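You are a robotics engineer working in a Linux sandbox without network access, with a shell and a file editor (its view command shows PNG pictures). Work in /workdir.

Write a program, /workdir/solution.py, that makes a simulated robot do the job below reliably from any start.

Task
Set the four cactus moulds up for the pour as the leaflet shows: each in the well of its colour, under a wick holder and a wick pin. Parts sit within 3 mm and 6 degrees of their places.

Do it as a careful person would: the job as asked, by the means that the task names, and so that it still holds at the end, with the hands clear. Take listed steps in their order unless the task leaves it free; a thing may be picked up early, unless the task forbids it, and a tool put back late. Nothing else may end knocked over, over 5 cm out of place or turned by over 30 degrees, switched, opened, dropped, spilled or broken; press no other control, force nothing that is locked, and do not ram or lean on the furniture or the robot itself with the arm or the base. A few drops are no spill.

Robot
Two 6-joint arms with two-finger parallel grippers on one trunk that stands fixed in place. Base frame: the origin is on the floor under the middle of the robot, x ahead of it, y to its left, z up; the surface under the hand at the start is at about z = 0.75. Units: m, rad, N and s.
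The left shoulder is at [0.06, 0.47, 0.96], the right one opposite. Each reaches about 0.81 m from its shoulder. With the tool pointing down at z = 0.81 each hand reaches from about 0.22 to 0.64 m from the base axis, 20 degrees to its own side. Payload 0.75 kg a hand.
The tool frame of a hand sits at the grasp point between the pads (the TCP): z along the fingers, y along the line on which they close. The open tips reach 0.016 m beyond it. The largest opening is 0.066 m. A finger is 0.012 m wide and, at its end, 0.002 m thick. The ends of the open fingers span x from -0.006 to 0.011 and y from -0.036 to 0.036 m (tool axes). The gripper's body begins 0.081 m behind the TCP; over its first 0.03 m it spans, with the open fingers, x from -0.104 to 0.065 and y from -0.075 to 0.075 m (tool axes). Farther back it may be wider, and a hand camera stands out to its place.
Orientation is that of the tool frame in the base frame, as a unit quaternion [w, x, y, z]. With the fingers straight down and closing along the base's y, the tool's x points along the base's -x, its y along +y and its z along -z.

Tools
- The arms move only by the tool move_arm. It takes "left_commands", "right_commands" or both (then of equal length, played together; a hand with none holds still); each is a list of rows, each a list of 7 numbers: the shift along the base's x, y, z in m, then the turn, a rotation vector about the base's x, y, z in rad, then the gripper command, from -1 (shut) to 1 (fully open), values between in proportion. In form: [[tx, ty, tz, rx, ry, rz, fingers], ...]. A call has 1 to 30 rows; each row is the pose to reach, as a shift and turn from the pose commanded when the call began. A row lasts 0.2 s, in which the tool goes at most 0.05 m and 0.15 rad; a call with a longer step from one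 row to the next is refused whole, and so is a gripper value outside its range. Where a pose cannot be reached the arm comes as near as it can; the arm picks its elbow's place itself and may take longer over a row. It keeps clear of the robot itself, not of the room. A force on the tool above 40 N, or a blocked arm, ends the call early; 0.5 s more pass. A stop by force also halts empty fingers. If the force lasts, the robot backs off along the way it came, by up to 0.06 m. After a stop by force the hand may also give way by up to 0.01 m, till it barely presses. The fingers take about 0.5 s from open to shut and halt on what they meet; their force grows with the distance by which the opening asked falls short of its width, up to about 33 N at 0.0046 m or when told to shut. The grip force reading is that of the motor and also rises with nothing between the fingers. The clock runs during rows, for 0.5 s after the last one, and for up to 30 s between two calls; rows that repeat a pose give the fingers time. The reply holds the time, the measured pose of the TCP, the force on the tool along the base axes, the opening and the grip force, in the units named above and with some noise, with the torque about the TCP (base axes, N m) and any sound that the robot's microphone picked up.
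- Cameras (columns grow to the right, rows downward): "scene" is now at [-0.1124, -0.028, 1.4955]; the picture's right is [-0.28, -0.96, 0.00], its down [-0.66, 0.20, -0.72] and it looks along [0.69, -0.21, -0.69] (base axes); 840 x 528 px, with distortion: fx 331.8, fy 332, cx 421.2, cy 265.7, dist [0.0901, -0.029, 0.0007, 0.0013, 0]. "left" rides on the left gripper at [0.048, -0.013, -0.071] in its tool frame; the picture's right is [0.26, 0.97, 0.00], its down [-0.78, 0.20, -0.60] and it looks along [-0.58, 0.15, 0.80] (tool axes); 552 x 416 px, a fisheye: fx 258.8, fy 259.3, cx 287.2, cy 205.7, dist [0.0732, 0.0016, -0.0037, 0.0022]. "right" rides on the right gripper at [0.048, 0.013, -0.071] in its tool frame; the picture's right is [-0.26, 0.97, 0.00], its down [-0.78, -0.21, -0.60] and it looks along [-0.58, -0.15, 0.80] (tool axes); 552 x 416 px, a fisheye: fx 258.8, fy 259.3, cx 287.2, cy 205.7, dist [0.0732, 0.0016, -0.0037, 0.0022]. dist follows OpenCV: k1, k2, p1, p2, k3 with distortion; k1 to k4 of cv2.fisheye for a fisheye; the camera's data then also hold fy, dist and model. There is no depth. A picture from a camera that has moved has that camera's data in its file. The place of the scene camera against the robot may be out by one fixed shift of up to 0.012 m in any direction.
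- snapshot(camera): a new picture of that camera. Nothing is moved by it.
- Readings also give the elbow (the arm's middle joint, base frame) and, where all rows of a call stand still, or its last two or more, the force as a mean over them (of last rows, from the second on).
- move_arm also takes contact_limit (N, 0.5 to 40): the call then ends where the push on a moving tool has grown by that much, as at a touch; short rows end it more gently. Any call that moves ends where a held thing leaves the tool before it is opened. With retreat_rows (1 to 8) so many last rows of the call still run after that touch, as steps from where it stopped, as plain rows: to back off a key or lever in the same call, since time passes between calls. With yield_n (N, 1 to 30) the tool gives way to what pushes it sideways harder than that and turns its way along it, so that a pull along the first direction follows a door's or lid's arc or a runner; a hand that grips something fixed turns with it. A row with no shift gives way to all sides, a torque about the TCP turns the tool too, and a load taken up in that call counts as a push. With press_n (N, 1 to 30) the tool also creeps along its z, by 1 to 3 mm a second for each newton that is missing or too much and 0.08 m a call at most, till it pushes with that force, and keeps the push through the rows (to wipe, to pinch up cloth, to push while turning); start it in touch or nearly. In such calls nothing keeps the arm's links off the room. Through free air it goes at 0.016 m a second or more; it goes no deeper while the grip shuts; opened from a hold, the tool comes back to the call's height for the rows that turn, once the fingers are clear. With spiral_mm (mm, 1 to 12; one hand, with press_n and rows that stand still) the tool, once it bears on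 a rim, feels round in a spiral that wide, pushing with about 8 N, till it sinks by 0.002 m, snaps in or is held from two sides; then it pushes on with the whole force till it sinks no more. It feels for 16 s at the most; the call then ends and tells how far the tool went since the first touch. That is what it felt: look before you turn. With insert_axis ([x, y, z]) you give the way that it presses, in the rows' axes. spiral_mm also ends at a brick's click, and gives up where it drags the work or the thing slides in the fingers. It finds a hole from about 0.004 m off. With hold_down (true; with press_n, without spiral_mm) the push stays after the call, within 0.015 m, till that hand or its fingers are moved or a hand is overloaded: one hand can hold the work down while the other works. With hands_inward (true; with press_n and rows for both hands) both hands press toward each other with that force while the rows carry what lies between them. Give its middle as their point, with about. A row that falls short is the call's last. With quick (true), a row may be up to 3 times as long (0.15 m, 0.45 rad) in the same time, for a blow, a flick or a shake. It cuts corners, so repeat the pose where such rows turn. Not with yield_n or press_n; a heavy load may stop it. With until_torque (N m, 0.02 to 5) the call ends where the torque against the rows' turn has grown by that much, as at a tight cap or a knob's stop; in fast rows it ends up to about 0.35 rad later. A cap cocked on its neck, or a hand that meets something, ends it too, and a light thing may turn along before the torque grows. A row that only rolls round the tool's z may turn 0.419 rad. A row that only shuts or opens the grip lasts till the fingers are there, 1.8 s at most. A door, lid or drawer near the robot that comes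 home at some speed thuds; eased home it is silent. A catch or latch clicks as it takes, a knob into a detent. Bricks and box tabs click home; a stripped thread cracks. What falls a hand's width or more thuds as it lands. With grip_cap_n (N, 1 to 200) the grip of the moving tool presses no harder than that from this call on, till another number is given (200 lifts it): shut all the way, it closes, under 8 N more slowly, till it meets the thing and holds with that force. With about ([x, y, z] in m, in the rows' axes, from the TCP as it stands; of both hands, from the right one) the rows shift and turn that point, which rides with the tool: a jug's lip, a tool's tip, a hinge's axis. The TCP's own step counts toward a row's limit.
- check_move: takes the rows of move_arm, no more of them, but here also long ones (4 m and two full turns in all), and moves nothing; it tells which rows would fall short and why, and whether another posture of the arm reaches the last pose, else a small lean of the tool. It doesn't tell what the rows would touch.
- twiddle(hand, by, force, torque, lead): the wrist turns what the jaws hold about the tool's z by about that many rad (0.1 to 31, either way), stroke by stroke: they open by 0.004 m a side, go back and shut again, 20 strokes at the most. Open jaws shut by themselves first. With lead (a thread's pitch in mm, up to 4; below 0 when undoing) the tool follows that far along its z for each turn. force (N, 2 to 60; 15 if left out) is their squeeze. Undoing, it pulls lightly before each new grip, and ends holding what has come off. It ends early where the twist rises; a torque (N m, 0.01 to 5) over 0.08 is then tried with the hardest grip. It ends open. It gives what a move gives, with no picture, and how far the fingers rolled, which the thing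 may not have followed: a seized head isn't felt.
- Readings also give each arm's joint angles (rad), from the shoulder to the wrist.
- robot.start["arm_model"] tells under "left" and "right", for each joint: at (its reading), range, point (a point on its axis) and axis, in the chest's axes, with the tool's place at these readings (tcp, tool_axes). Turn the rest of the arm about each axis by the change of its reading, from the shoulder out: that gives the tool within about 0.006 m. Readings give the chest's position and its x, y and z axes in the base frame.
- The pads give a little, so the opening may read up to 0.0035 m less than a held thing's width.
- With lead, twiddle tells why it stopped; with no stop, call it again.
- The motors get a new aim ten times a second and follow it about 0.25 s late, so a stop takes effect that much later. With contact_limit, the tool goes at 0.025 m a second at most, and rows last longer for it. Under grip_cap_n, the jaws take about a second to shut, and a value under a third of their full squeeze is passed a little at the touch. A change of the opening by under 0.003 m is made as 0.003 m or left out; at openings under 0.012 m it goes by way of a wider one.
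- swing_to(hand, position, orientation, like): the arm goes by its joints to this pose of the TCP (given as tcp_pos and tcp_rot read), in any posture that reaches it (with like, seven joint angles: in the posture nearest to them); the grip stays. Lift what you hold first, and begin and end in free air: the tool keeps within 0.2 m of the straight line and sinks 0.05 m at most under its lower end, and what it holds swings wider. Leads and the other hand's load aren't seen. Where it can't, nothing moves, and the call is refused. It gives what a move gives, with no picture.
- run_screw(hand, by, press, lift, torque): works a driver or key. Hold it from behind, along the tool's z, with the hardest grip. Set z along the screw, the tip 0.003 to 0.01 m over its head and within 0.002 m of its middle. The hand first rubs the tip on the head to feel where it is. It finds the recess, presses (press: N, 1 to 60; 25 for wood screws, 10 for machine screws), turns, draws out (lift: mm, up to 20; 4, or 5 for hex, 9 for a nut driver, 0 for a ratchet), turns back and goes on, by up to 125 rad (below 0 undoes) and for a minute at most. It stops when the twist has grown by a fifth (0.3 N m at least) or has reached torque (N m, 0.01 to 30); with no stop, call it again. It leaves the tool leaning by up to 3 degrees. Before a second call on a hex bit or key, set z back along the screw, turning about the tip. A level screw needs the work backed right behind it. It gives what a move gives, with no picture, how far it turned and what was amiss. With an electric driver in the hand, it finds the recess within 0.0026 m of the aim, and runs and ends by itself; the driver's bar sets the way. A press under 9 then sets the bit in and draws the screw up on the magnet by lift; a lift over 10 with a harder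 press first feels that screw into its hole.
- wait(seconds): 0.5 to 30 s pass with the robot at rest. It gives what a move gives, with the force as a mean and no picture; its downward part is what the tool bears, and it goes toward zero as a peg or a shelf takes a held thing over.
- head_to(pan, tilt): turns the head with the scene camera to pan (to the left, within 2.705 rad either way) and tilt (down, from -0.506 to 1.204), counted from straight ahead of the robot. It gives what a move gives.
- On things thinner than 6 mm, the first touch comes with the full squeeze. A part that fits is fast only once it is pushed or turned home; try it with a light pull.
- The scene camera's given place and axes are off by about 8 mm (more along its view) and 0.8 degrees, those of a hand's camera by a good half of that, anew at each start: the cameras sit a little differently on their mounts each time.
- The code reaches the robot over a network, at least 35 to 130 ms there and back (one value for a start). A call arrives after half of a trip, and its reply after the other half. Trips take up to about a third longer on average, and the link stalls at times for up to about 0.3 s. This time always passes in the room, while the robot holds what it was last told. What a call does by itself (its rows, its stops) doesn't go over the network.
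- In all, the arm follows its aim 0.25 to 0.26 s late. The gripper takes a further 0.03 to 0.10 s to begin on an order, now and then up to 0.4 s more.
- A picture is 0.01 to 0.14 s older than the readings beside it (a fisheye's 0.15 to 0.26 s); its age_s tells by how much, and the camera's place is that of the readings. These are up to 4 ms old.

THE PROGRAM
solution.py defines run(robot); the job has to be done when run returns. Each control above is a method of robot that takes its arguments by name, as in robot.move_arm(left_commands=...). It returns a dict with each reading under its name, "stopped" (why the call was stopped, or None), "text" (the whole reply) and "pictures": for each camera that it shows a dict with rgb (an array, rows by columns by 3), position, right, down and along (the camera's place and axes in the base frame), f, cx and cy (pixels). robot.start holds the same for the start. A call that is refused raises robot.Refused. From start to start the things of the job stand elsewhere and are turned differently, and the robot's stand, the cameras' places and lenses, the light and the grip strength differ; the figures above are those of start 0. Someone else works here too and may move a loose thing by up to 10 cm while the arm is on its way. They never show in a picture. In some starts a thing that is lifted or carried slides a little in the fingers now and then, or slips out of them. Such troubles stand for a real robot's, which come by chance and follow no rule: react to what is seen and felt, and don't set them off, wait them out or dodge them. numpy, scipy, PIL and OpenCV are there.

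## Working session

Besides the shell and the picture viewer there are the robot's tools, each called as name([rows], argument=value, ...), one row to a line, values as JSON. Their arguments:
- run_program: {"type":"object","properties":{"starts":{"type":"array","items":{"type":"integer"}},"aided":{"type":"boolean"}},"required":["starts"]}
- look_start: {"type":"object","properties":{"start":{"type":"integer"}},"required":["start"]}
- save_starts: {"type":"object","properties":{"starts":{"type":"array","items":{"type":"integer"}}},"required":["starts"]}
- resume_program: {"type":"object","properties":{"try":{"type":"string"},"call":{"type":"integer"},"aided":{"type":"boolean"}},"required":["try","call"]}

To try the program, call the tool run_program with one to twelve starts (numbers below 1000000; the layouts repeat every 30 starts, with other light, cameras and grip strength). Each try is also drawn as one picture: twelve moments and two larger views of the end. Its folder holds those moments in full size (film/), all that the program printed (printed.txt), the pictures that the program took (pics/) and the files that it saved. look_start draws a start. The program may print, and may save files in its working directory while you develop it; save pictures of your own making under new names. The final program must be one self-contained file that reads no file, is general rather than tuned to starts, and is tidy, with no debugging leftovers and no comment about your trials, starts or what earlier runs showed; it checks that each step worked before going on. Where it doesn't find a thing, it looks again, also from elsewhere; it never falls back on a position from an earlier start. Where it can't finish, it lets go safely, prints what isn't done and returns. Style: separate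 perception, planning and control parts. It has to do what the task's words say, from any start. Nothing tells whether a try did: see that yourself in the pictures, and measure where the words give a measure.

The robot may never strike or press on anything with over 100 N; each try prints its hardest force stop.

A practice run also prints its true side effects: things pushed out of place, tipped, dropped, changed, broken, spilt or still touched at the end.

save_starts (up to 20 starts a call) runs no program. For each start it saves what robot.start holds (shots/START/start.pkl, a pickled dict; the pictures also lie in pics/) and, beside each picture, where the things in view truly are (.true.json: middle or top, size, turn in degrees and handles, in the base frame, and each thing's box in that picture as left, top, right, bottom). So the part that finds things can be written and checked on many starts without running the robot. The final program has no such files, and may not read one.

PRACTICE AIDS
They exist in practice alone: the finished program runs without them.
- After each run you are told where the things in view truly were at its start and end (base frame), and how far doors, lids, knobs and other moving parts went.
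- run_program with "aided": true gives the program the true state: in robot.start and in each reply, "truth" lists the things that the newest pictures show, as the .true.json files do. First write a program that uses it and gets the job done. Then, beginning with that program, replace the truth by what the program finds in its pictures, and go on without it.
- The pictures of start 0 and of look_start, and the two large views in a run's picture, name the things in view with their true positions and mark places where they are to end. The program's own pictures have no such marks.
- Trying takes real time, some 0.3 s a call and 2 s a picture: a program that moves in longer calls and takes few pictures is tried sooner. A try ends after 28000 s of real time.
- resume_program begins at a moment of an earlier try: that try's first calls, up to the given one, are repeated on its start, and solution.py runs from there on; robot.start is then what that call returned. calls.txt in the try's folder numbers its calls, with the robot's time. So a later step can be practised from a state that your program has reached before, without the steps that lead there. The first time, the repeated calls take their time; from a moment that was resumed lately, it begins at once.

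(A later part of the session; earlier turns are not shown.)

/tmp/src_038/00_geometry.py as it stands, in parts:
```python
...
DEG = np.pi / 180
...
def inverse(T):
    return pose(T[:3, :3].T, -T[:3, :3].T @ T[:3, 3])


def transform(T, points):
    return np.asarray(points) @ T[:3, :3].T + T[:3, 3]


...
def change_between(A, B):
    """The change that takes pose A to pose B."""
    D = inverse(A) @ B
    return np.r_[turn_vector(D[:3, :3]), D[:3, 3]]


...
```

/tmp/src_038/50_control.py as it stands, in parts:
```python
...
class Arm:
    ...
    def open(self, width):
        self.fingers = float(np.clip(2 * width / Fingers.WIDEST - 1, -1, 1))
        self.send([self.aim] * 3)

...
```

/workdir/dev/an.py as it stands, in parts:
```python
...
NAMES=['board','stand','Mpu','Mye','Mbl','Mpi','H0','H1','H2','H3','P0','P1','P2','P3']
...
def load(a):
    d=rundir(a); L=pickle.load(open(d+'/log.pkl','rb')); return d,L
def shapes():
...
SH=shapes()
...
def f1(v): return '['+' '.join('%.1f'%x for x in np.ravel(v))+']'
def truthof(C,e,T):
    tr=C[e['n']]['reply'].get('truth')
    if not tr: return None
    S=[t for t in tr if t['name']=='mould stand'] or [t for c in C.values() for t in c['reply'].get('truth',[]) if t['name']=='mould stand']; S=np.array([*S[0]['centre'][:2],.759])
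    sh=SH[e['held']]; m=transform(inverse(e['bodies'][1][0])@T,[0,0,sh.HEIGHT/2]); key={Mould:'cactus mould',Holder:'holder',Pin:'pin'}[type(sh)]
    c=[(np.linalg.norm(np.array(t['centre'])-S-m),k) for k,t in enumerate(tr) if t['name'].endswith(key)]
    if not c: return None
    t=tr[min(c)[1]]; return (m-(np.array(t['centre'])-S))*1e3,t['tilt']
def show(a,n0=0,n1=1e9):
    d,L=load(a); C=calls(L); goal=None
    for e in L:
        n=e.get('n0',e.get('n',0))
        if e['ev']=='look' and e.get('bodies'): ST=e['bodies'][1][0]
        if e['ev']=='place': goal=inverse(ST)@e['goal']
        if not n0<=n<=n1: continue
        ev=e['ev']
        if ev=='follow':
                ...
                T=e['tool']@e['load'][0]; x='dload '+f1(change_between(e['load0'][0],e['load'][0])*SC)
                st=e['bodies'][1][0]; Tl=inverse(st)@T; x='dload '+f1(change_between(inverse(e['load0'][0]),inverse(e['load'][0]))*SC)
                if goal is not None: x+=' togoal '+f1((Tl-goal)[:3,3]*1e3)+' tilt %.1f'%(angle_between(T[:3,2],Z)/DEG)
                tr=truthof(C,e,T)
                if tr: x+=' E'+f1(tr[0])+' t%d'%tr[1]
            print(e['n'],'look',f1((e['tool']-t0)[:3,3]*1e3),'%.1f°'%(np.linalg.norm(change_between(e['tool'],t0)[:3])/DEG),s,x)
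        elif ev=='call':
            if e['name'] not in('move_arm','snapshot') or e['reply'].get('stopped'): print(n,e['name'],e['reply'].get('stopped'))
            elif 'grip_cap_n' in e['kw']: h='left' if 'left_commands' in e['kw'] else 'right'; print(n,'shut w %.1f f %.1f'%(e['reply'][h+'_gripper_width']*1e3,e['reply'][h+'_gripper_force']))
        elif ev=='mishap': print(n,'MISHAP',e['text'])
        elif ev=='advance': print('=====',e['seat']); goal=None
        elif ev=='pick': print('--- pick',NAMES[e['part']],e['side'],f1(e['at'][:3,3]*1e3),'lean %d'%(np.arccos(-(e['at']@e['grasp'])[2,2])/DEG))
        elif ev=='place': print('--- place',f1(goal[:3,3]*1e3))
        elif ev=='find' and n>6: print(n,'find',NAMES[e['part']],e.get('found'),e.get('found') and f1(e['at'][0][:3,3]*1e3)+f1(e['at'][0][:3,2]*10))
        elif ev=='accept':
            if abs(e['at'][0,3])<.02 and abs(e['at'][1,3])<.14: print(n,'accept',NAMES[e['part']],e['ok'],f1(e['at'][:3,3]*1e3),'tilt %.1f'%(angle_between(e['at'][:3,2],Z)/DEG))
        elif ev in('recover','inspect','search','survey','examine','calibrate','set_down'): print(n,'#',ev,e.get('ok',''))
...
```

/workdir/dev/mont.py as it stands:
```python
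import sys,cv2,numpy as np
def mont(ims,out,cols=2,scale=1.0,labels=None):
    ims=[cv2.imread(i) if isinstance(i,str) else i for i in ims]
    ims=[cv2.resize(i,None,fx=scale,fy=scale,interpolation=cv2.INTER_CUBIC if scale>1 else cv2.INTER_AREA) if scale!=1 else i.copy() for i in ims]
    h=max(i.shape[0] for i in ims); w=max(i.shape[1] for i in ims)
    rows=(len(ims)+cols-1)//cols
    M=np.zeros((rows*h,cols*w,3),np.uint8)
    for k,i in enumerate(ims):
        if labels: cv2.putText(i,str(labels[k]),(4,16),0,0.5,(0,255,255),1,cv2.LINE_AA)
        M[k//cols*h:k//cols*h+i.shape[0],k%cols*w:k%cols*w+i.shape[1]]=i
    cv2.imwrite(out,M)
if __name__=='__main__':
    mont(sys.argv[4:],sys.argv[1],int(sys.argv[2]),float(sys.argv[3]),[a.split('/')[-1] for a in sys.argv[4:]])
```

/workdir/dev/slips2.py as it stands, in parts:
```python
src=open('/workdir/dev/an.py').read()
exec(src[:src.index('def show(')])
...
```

View /workdir/v/a.png

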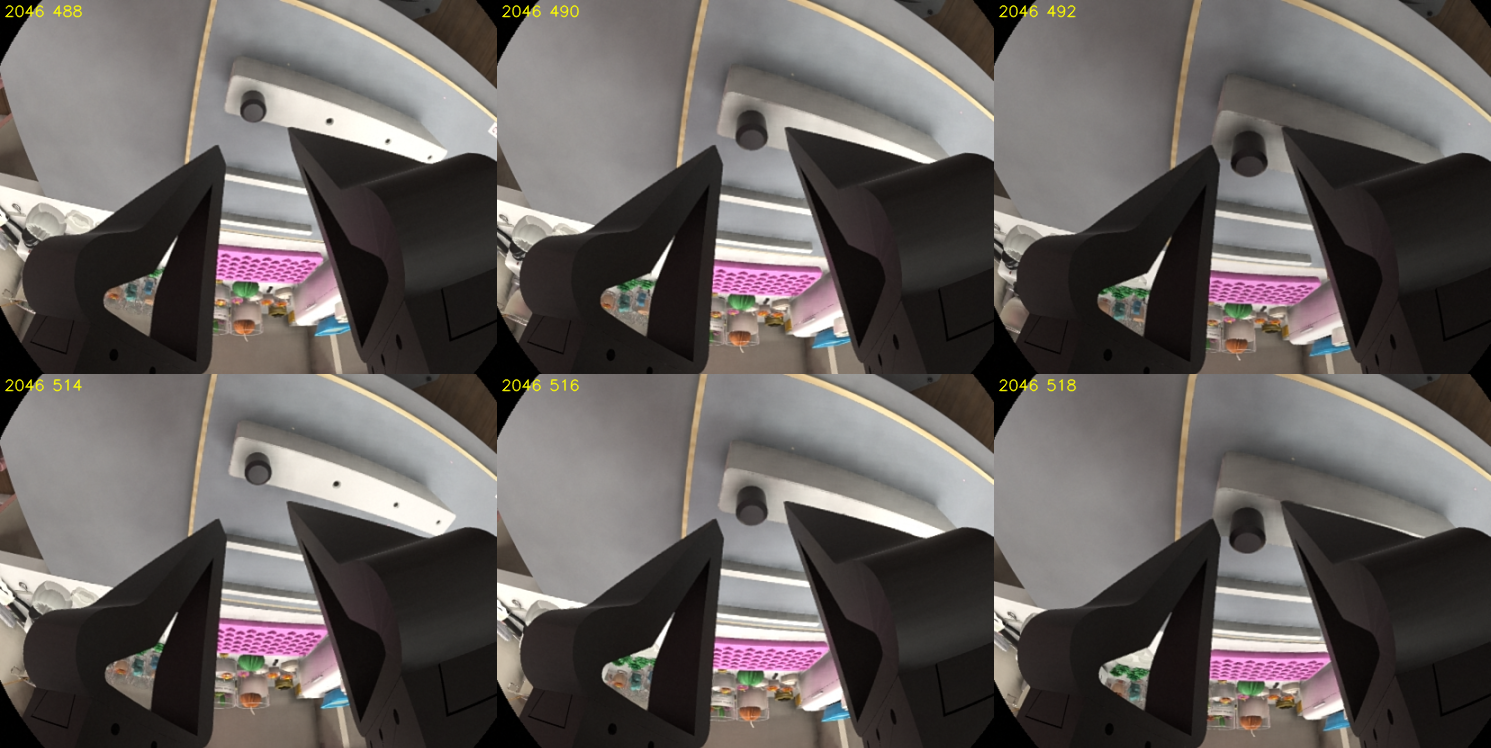

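```bash
cd /workdir; export OMP_NUM_THREADS=1; python3 dev/an.py show 037_start774 480 505 | cut -c1-200
```

```text
481 look [-0.0 0.1 -0.0] 0.1° board:99 stand:85 
481 accept H0 True [0.5 -119.7 49.2] tilt 0.2
===== ('Pin', 'pink')
--- pick P2 right [325.7 -239.6 762.0] lean 27
482  mv r   F [-131.0 -54.2 19.4] err [0.6 -0.1 1.1] 0.3° w 20.6 F [2.8 0.8 -0.1]
484 look [-0.1 0.3 0.3] 0.2° board:93 stand:90 
485  mv r   F [-0.4 -0.4 -29.4] err [0.8 -0.2 0.2] 0.2° w 28.7 F [1.0 0.6 1.5]
486 look [0.0 -0.2 0.2] 0.2° board:84 stand:93 
487  mv r g F [-0.8 0.5 -17.3] err [1.0 -1.2 -1.4] 0.4° w 28.7 F [0.2 0.4 2.0]
488 look [0.0 -0.3 0.1] 0.1° board:77 stand:95 
489 move_arm stopped in row 6 (right hand): the held thing left the tool; the commanded pose is now the measured one
490 wait None
490 MISHAP the right arm stopped: stopped in row 6 (right hand): the held thing left the tool; the commanded pose is now the measured one
490 # recover 
491  mv r g   [0.0 0.0 30.0] err [0.2 0.3 0.8] 0.4° w 12.6 F [-1.9 0.2 -3.1]
492 swing_to None
494 look [0.0 0.5 0.2] 0.2° board:91 stand:93 
===== ('Pin', 'pink')
--- pick P2 right [326.4 -239.6 762.0] lean 27
495  mv r   F [-0.2 2.0 14.3] err [0.3 -0.1 -1.7] 0.2° w 66.1 F [0.8 0.7 -1.8]
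497 look [-0.3 0.1 0.2] 0.1° board:92 stand:91 
498  mv r   F [-0.5 -1.7 -28.3] err [0.1 0.8 -1.0] 0.2° w 28.0 F [0.7 0.1 0.9]
499 look [-0.1 -0.1 0.1] 0.2° board:85 stand:94 
500  mv r g F [0.0 -0.6 -16.1] err [-1.5 0.0 -0.0] 0.3° w 28.0 F [0.0 0.0 2.1]
501 look [0.1 -0.1 0.1] 0.2° board:80 stand:100 
502 shut w 12.6 f 14.7
503  mv r g   [0.0 0.0 56.0] err [-1.0 -0.1 -0.2] 0.3° w 12.6 F [1.1 -0.5 -1.9]
504 look [-0.1 0.2 0.0] 0.2° board:92 stand:90 load:100 dload [0.1 -0.1 -0.0 0.6 0.2 -0.2] E[1.0 1.0 0.2] t1
--- place [-0.2 120.4 10.1]
505  mv r   F [0.0 0.0 16.2] err [-0.4 -1.0 -0.6] 0.2° w 12.6 F [-1.0 -0.3 -1.6]
506  mv r   F [130.5 290.1 2.0] err [-1.3 -2.0 1.1] 0.2° w 12.6 F [-4.4 -5.4 -0.6]
```

```bash
cd /workdir; export OMP_NUM_THREADS=1; cat > dev/shifts.py <<'EOF'
src=open('/workdir/dev/an.py').read()
exec(src[:src.index('def show(')])
lifts=[]; runs=0
for d in sorted(sum((glob.glob(f'/workdir/runs/{p}*') for p in sys.argv[1:]),[])):
    if not os.path.exists(d+'/log.pkl'): continue
    L=pickle.load(open(d+'/log.pkl','rb')); name=d.split('/')[-1]; last={}; what=''; shut=None; runs+=1
    for e in L:
        if e['ev']=='pick': what='pick '+NAMES[e['part']]+' @%d'%e['n0']
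        if e['ev']=='place': what=what.split(' place')[0]+' place @%d'%e['n0']
        if e['ev']=='call':
            if 'grip_cap_n' in e['kw']: shut=e['n']
            for t in e['reply'].get('truth') or []:
                if t['name'] in('mould stand','cactus mould board'):
                    c=np.array(t['centre'])*1e3
                    if t['name'] in last and np.linalg.norm(c-last[t['name']][0])>0.55: print(name,last[t['name']][1],'->',e['n'],t['name'][-5:],f1(c-last[t['name']][0]),what,'shut',shut)
                    last[t['name']]=c,e['n']
        if e['ev']=='look' and shut and e['n']==shut+2 and e.get('load') and e['held']>=10:
            a=transform(inverse(e['load0'][0])@e['load'][0],SH[10].middle)-SH[10].middle
            lifts.append((a[2]*1e3,name,e['n'],f1(change_between(e['load0'][0],e['load'][0])[:3]/DEG)))
lifts.sort(); print(runs,len(lifts)); print(*lifts[:8],sep='\n')
EOF
python3 dev/shifts.py 02[0-6] 03[2-8] | cut -c1-140 | tail -70
```

```text
020_start112 273 -> 274 stand [1.0 0.0 0.0] pick H1 @240 place @252 shut 249
021_start37 602 -> 603 stand [-1.0 0.0 0.0] pick P2 @530 shut 539
023_start134 349 -> 350 stand [1.0 0.0 0.0] pick Mpi @313 place @327 shut 324
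023_start134 615 -> 626 stand [-1.0 0.0 0.0] pick P1 @615 place @625 shut 623
025_start44 534 -> 535 board [-1.0 0.0 0.0] pick P1 @526 shut 535
026_start224 232 -> 233 stand [1.0 0.0 0.0] pick Mbl @185 place @204 shut 201
026_start224 234 -> 235 stand [0.0 1.0 0.0] pick Mbl @185 place @204 shut 201
026_start235 175 -> 176 stand [1.0 0.0 0.0] pick Mbl @135 place @149 shut 146
026_start257 93 -> 94 stand [1.0 0.0 0.0] pick Mye @66 place @83 shut 80
026_start257 200 -> 201 stand [0.0 1.0 0.0] pick Mpi @175 place @190 shut 187
034_start617 42 -> 43 stand [-1.0 0.0 0.0] pick Mpu @11 place @26 shut 23
034_start625 356 -> 357 stand [-1.0 0.0 0.0] pick P1 @349 shut 357
034_start625 357 -> 358 board [-1.0 0.0 0.0] pick P1 @349 shut 357
037_start772 424 -> 425 board [0.0 1.0 0.0] pick H0 @371 place @386 shut 383
037_start772 434 -> 435 stand [0.0 1.0 0.0] pick H0 @371 place @386 shut 383
037_start772 514 -> 515 board [1.0 0.0 0.0] pick H0 @463 place @478 shut 475
037_start772 520 -> 521 stand [1.0 0.0 0.0] pick H0 @463 place @478 shut 475
037_start774 532 -> 533 board [-2.0 0.0 0.0] pick P1 @524 shut 532
037_start774 532 -> 533 stand [-2.0 0.0 0.0] pick P1 @524 shut 532
75 345
(np.float64(-4.974124281833713), '037_start774', 534, '[-1.4 1.3 -0.0]')
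(np.float64(-2.5498270601711086), '021_start37', 449, '[0.5 -0.0 0.0]')
(np.float64(-1.738003763662059), '025_start33', 416, '[6.0 1.4 -0.0]')
(np.float64(-0.7828181963021319), '037_start772', 903, '[0.9 -1.1 0.0]')
(np.float64(-0.7343508151389094), '032_start506', 421, '[0.2 -0.2 0.0]')
(np.float64(-0.6598923912185112), '034_start614', 449, '[0.4 -0.5 0.0]')
(np.float64(-0.613180822561496), '024_start38', 733, '[-0.3 0.2 0.0]')
(np.float64(-0.5340059114428142), '024_start58', 432, '[-0.1 -0.1 0.0]')
```

```bash
cd /workdir && md5sum solution.py && wc -l solution.py && ls runs | tail -30 && cat dev/closeups.py && cat dev/build.sh
```

```text
5ec1b24c5e402f08e1b581de40c70ee3  solution.py
2227 solution.py
038_start811
038_start812
038_start816
038_start832
038_start836
038_start862
039_start1020
039_start1021
039_start1022
039_start1023
039_start1024
039_start1026
039_start1030
039_start1034
039_start1037
039_start1042
039_start1047
039_start1048
040_start2015
040_start2017
040_start2018
040_start2021
040_start2032
040_start2034
040_start2035
040_start2036
040_start2039
040_start2046
040_start2050
040_start2057
import sys,glob,cv2
sys.path.insert(0,'/workdir/dev')
from mont import mont
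ims=[];lab=[]
for d in sys.argv[2:]:
    F=sorted(glob.glob(d+'/pics/*.png'),key=lambda f:int(f.split('/')[-1].split('_')[0]))[-4:]
    for f in F:
        im=cv2.imread(f); ims.append(im[10:250,130:450]); lab.append(d.split('start')[1]+' '+f.split('/')[-1][:-4])
mont(ims,sys.argv[1],4,1.0,lab)
#!/bin/bash
cd /workdir; cat src/*.py "$@" > solution.py; python3 -c "import ast;ast.parse(open('solution.py').read())"; wc -l solution.py
```

```bash
cd /workdir && cat src/60_job*
```

```text
# ============================================================================= the job

class Job:
    HEAD_POSES = ((-0.15, 0.95), (0.3, 0.85), (-0.6, 0.85))     # pan and tilt
    PREPARATIONS, INSPECTIONS, APPROACHES, SEARCHES = 3, 5, 10, 3
    LEGS_PER_SEAT, LEGS_UNTURNED = 24, 8

    def __init__(self, robot):
        self.robot, self.scene = robot, Scene()
        self.eyes = Eyes(robot, self.scene)
        self.arms = [Arm(robot, side) for side in ("left", "right")]
        self.busy = None            # the arm that is out over the board
        self.last = None            # the part that was handled last
        self.legs = Counter()       # how many legs have been spent on each seat; on None, how many inspections
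        self.searches = Counter()   # how often each lost part has been searched for in vain
        self.ready = False          # whether the kit is found and the arms are calibrated
        self.trouble = None         # what went wrong in the last step

    @property
    def load(self):
        return self.busy and self.busy.load

    # ---- getting about

    def park_pose(self, arm):
        return pose(DOWN, [0.3, np.copysign(0.52, arm.kinematics.shoulder[1]), 1.03])

    def use(self, arm):
        """Makes room for this arm."""
        if self.busy is not arm:
            self.park()
        self.busy = arm

    def park(self):
        """Draws the busy arm back; with a part in its hand it remains the busy one."""
        if self.busy:
            self.travel(self.busy, self.park_pose(self.busy))
            self.busy.swing(self.park_pose(self.busy))
            self.busy = self.busy if self.load else None

    def travel(self, arm, goal):
        for run in plan_route(self.scene, arm, goal):
            if len(run) > 1 or np.linalg.norm((run[0] - arm.tool)[:3, 3]) > 4 * MM:
                arm.follow(run)

    def go_to_see(self, point, distance, unlike=(), axis=None):
        """Brings the hand that suits best to where it sees this point; gives its arm, or None if neither can."""
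        views = [(*plan_view(self.scene, arm, point, distance, unlike, axis), arm) for arm in self.arms]
        tool, cost, arm = min(views, key=lambda view: view[1] - (view[2] is self.busy))
        if not np.isfinite(cost):
            return None
        self.use(arm)
        self.travel(arm, tool)
        arm.open(Fingers.WIDEST)
        return arm

    # ---- looking

    def look(self, arm, expected=None):
        """A look with a hand's camera, which has to show the kit, and the expected part, where they are believed to be."""
        sight = self.eyes.look(arm) or self.eyes.look(arm)
        if sight is None or self.scene.stand in sight.absent:
            raise Astray(f"the {arm.side} camera doesn't show the kit where it should be")
        missed = [body for body in self.scene.parts if body in sight.absent or body is expected and sight.shares.get(body, 0) < 0.5]
        for part in missed:
            self.scene.lose(part)
        if missed:
            raise Mishap("a part isn't where it was")
        return sight

    def wide_sights(self, part):
        """Looks in which a lost part may show: at its last place, from the head, then all over the board and round it."""
        points = list(flat_grid(self.scene.board.at, (0.07, 0.4), 0.133))
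        if part.at is not None:
            last = transform(part.at, part.shape.middle)
            points = [last, None] + sorted(points, key=lambda point: np.linalg.norm(point - last))
        for point in points:
            if point is None:
                self.park()
                sight = self.eyes.survey()
            else:
                arm = self.go_to_see(point, 0.22)
                sight = arm and self.eyes.look(arm)
            if sight:
                yield sight

    def examine(self, part, point):
        """Looks at a point from close by and from two sides; tells whether that has found a lost part.

        A mould that has shown neither its mouth nor its base plainly gets a third look, along its axis.
        """
        def and_one_more(sights, axis=None):
            arm = self.go_to_see(point, 0.16, [sight.camera[:3, 3] for sight in sights], axis)
            return sights + [self.look(arm)] if arm else sights

        sights = and_one_more(and_one_more([]))
        if len(sights) > 1 and self.scene.find(part, sights, point) and isinstance(part.shape, Mould):
            point, axis = transform(part.at, part.shape.middle), part.at[:3, 2]
            if all(abs(unit(sight.camera[:3, 3] - point) @ axis) < 0.4 for sight in sights):
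                self.scene.lose(part)
                self.scene.find(part, and_one_more(sights, axis), point)
        return part not in self.scene.lost

    def search(self, part):
        """Searches for a lost part till a close look has found it, or there is nowhere else to look."""
        tried = []
        for sight in self.wide_sights(part):
            for point in self.scene.hints(part, sight):
                if all(np.linalg.norm(point - other) > 25 * MM for other in tried):
                    tried.append(point)
                    if self.examine(part, point):
                        self.searches[part] = 0
                        return self.scene.accept(part)
        self.searches[part] += 1

    def inspect(self):
        """Looks at every well from close by, with empty hands; a part that isn't seated after all is a mishap."""
        self.set_down()
        for colour in COLOURS:
            arm = self.go_to_see(transform(self.scene.seat_pose(Seat(Holder, colour)), Z * 10 * MM), 0.15)
            if arm is not None:
                shares = self.look(arm).shares
                for seat, part in list(self.scene.seated.items()):
                    if seat.colour == colour and shares.get(part, 1) < 0.35:
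                        self.scene.lose(part)
                        raise Mishap(f"the {colour} well isn't as it was left")

    # ---- getting ready

    def prepare(self):
        for arm in self.arms:
            arm.swing(self.park_pose(arm))
        self.busy = None
        for pan, tilt in self.HEAD_POSES:
            self.robot.head_to(pan=pan, tilt=tilt)
            sight = self.eyes.survey()
            if sight:
                break
        else:
            raise Mishap("the stand isn't to be seen")
        for part in list(self.scene.lost):
            if self.scene.find(part, [sight]) and (not upright(part.at) or self.scene.accept(part)):
                self.scene.lose(part)       # such a pose has to be borne out from close by
        for arm in self.arms[::-1]:
            self.calibrate(arm)

    def calibrate(self, arm):
        """Learns afresh where the arm truly is, from a wide view of the kit."""
        self.use(arm)
        side, mount = np.sign(arm.kinematics.shoulder[1]), arm.calibration.mount
        for x, y in ((-0.06, 0.16), (-0.1, 0.1), (-0.03, 0.22), (-0.12, 0.2), (-0.04, 0.06)):
            arm.calibration = Calibration(arm.kinematics, mount)
            tool, cost = plan_view(self.scene, arm, transform(self.scene.stand.at, [x, side * y, 0.02]), 0.22)
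            if np.isfinite(cost):
                self.travel(arm, tool)
                view = self.eyes.picture(arm.side)
                sight = (self.ready or self.eyes.find_mount(arm, view)) and self.eyes.look(arm, view)
                if sight and min(sight.shares.get(self.scene.stand, 0), sight.shares.get(self.scene.board, 1) + 0.1) > 0.65:
                    return
        raise Mishap(f"the {arm.side} camera can't be matched to the kit")

    # ---- picking up

    def pick(self, part, leg):
        arm, grasp, shape, handling = leg.arm, leg.grasp, part.shape, HANDLING[type(part.shape)]
        self.use(arm)
        self.travel(arm, shifted(part.at @ grasp, Z * 45 * MM))
        arm.open(leg.opening)
        self.look(arm, part)
        if self.scene.accept(part):
            return
        for attempt in range(4):
            arm.move(shifted(part.at @ grasp, Z * 17 * MM))
            self.look(arm, part)
            arm.move(part.at @ grasp, gently=True)
            self.look(arm)
            error = (arm.tool - part.at @ grasp)[:3, 3] / (1 + 0.25 * attempt)
            if np.linalg.norm(error[:2]) < 2 * MM and abs(error[2]) < 1.4 * MM:
                break
        else:
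            raise Mishap("the hand doesn't come to the part")
        arm.shut(handling.grip)
        if not max(leg.width - 7 * MM, arm.EMPTY) < arm.width < leg.width + 3 * MM:
            arm.open(leg.opening)
            self.scene.lose(part)
            raise Mishap("the grasp missed")
        at = inverse(arm.tool) @ part.at
        at[1, 3] -= transform(at @ grasp, Fingers.TIP)[1]       # the fingers have centred it
        arm.load, part.at = Load(part, at, arm.width), None
        if not isinstance(shape, Pin) and self.look(arm).shares[arm.load] > 0.55:
            self.eyes.gauge_load(arm, arm.load.origin)
        axis = arm.load.origin[:3, 2]
        out = axis if isinstance(shape, Pin) and 5 * DEG < angle_between(axis, Z) < 50 * DEG else Z
        arm.move(within_reach(arm, shifted(arm.tool, out * (handling.entry + 12 * MM))), gently=True, free=False)
        self.look(arm)

    def fetch(self, seat):
        """Picks up a part for this seat; gives the pose at which to put it down for another grasp, if it needs one."""
        scene = self.scene
        for part in list(scene.lost):
            needed = part in scene.suited(seat) and set(scene.suited(seat)) <= set(scene.lost)
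            if self.searches[part] < (self.SEARCHES if needed else 1):
                self.search(part)
        if seat in scene.seated:
            return None
        goal = scene.seat_pose(seat)
        parts = [part for part in scene.suited(seat) if part not in scene.lost]
        for part in sorted(parts, key=lambda part: (part is not self.last, np.linalg.norm((part.at - goal)[:3, 3]))):
            leg = plan_leg(scene, self.arms, part, goal)
            if leg is not None:
                self.last = part
                self.pick(part, leg)
                return leg.stop
        for part in parts:
            scene.lose(part)
        raise Mishap("no part for it can be found and grasped")

    # ---- putting down

    def place(self, arm, where, entry):
        """Lowers the held part to the pose where(), which it enters at that height, and lets it go.

        It goes down by stages.  Where it isn't lined up, or catches, it rises for a new approach.
        """
        load, shape = arm.load, arm.load.shape
        before, inside = HANDLING[type(shape)].play
        stages = [(entry + 3 * MM, before), (entry - 6 * MM, inside)] if entry else []

        def lower(height, play=np.inf, leniency=1.0):
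            """Tells whether the part has come down to this height, level and lined up within play."""
            arm.move(shifted(where() @ option, Z * height) @ inverse(load.at), gently=True, free=height > entry + 2.5 * MM)
            if height < entry:
                self.scene.jostle()
            if self.look(arm).shares[load] < 0.3:
                raise Mishap("the held part doesn't show where it should")
            sideways, upward, tilt = misfit(shape, arm.tool @ load.at, where())
            return sideways < play and upward < height + 2.7 * MM * leniency and tilt < 3 * DEG * leniency

        for attempt in range(self.APPROACHES):
            plan = plan_placing(self.scene, arm, [where()], entry)
            if plan is None:
                raise Mishap("the part has come to sit too badly in the fingers")
            _, option, gap = plan
            above = shifted(where() @ option, Z * (entry + 22 * MM)) @ inverse(load.at)
            if attempt == 0 or np.linalg.norm(change_between(arm.tool, above)[:3]) > 15 * DEG:
                self.travel(arm, above)
            self.look(arm)
            lower(entry + 9 * MM + gap * (not entry))
            if all(lower(height, play * (1 + 0.1 * attempt)) for height, play in stages):
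                gap = (plan_placing(self.scene, arm, [where()], entry) or plan)[2]
                if lower(gap, leniency=1 if entry else 1 + 0.3 * attempt):      # on the bare board nothing can catch it
                    return self.release(arm, where() @ option)
            upward = misfit(shape, arm.tool @ load.at, where())[1]
            arm.move(within_reach(arm, shifted(arm.tool, Z * (entry + 16 * MM - upward))), gently=True, free=False)
        raise Mishap("the part doesn't go in")

    def release(self, arm, goal):
        """Lets the held part go over the goal pose, draws back and sees where it has come to rest."""
        part, arm.load = arm.load.part, None
        part.at, part.doubt = goal, level_doubt(goal, [1.5, 1.5, 3], [1.5, 1.5, 1.5])
        arm.open(part.shape.WIDTH + RELEASE_ROOM)
        arm.move(within_reach(arm, shifted(arm.tool, Z * 30 * MM)), gently=True)
        sight = self.look(arm, part)
        if not self.scene.accept(part):
            self.scene.settle(part, sight)

    def set_down(self, stop=None):
        """Puts the held part down: at the stop, or else back where it was, or else on any free place."""
        arm, load, scene = self.busy, self.load, self.scene
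        if load is None:
            return
        free = free_places(scene, load.shape, room(scene), rests(load.shape)[:2])
        free = sorted(free, key=lambda at: np.linalg.norm((at - arm.tool)[:2, 3]))
        back = [load.origin] if load.tries < 3 and angle_between(load.origin[:3, 2], Z) < 3 * DEG else []
        for places in ([] if stop is None else [stop], back, free[:len(free) // 4], free):
            sunk = len(places) == 1 and room(scene).depth(places[0][None], np.vstack(load.shape.pieces), 0)[0] > 5 * MM
            entry = HANDLING[type(load.shape)].entry * sunk
            plan = plan_placing(scene, arm, places, entry)
            if plan is not None:
                return self.place(arm, lambda: plan[0], entry)
        raise Mishap("there is nowhere to put the part down")

    def let_go(self):
        """The last resort: lowers the held part to just over whatever lies under it, and opens the hand."""
        arm = self.busy
        if arm.load:
            lift = lift_needed(room(self.scene), arm.tool[None], arm.width, 2 * MM, arm.load)[0]
            arm.move(shifted(arm.tool, Z * min(lift, 0)), gently=True, free=False)
            self.give_up_load(arm)
            arm.open(Fingers.WIDEST)

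    def give_up_load(self, arm):
        """Counts the part that was in this hand as lost, last seen on whatever lies under the hand."""
        part, at, arm.load = arm.load.part, arm.tool @ arm.load.at, None
        part.at = shifted(at, Z * room(self.scene).depth(at[None], part.shape.points, 0)[0])
        self.scene.lose(part)

    # ---- the whole of it

    def advance(self, seat):
        """Brings a part one leg nearer to this seat."""
        stop = None if self.load else self.fetch(seat)
        arm, entry = self.busy, HANDLING[seat.kind].entry
        if self.load:
            arm.load.tries += 1
            arm.load.keeps_turn &= self.legs[seat] <= self.LEGS_UNTURNED
            if (stop is None and arm.load.tries < 3 and arm.load.part in self.scene.suited(seat)
                    and plan_placing(self.scene, arm, [self.scene.seat_pose(seat)], entry)):
                self.place(arm, lambda: self.scene.seat_pose(seat), entry)
            elif arm.load.tries < 6:
                self.set_down(stop)
            else:
                self.let_go()

    def recover(self):
        """After a mishap: draws the hand up and finds out how things stand."""
        scene, arm, sight = self.scene, self.busy, None
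        scene.jostle()
        if arm:
            if arm.dropped:
                self.give_up_load(arm)
            arm.move(plan_rise(scene, arm, 0 if arm.load else 30 * MM), gently=True, free=False)
            arm.swing(arm.aim)
            if not arm.load:
                arm.open(Fingers.WIDEST)
            sight = None if isinstance(self.trouble, Astray) else self.eyes.look(arm)
        if sight is None or scene.stand in sight.absent:
            self.park()
            self.eyes.survey()
            if arm:
                self.calibrate(arm)

    def attempt(self, step, *arguments):
        """Takes a step, after clearing up if the last one went wrong; tells whether it went well."""
        try:
            if self.trouble and self.ready:
                self.recover()
            self.trouble = None
            step(*arguments)
        except Exception as trouble:
            print(f"{step.__name__}: {trouble}")
            self.trouble = trouble
        return self.trouble is None

    def next_seat(self):
        return next((seat for seat in SEATS if seat not in self.scene.seated and self.legs[seat] < self.LEGS_PER_SEAT
                     and all(other in self.scene.seated for other in below(seat))), None)

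    def work(self):
        """Fills the seats in their order, as far as it can, and inspects them; tells whether the inspection went well."""
        self.ready = any(self.attempt(self.prepare) for _ in range(self.PREPARATIONS))
        while self.ready and self.legs[None] < self.INSPECTIONS:
            seat = self.next_seat()
            self.legs[seat] += 1
            if seat is not None:
                self.attempt(self.advance, seat)
            elif self.attempt(self.inspect) and self.next_seat() is None:
                return True
        return False

    def finish(self, inspected):
        """Leaves the hands empty and clear, and tells what isn't done."""
        for step in (self.set_down, self.set_down, self.let_go):
            if self.load:
                self.attempt(step)
        if not any(self.attempt(self.park) for _ in range(2)):
            print("not done: the hands are not drawn back")
        for seat in SEATS:
            if seat not in self.scene.seated:
                print(f"not done: the {seat.kind.__name__.lower()} at the {seat.colour} well")
        if not inspected:
            print("not done: the last check of the wells")


def run(robot):
    job = Job(robot)
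    job.finish(job.work())
```

```bash
cd /workdir && python3 dev/closeups.py v/c1.png runs/040_start2015 runs/040_start2017 runs/040_start2018 runs/040_start2021 && python3 dev/closeups.py v/c2.png runs/040_start2032 runs/040_start2034 runs/040_start2035 runs/040_start2036 && python3 dev/closeups.py v/c3.png runs/040_start2039 runs/040_start2046 runs/040_start2050 runs/040_start2057
```

```text
(no output)
```

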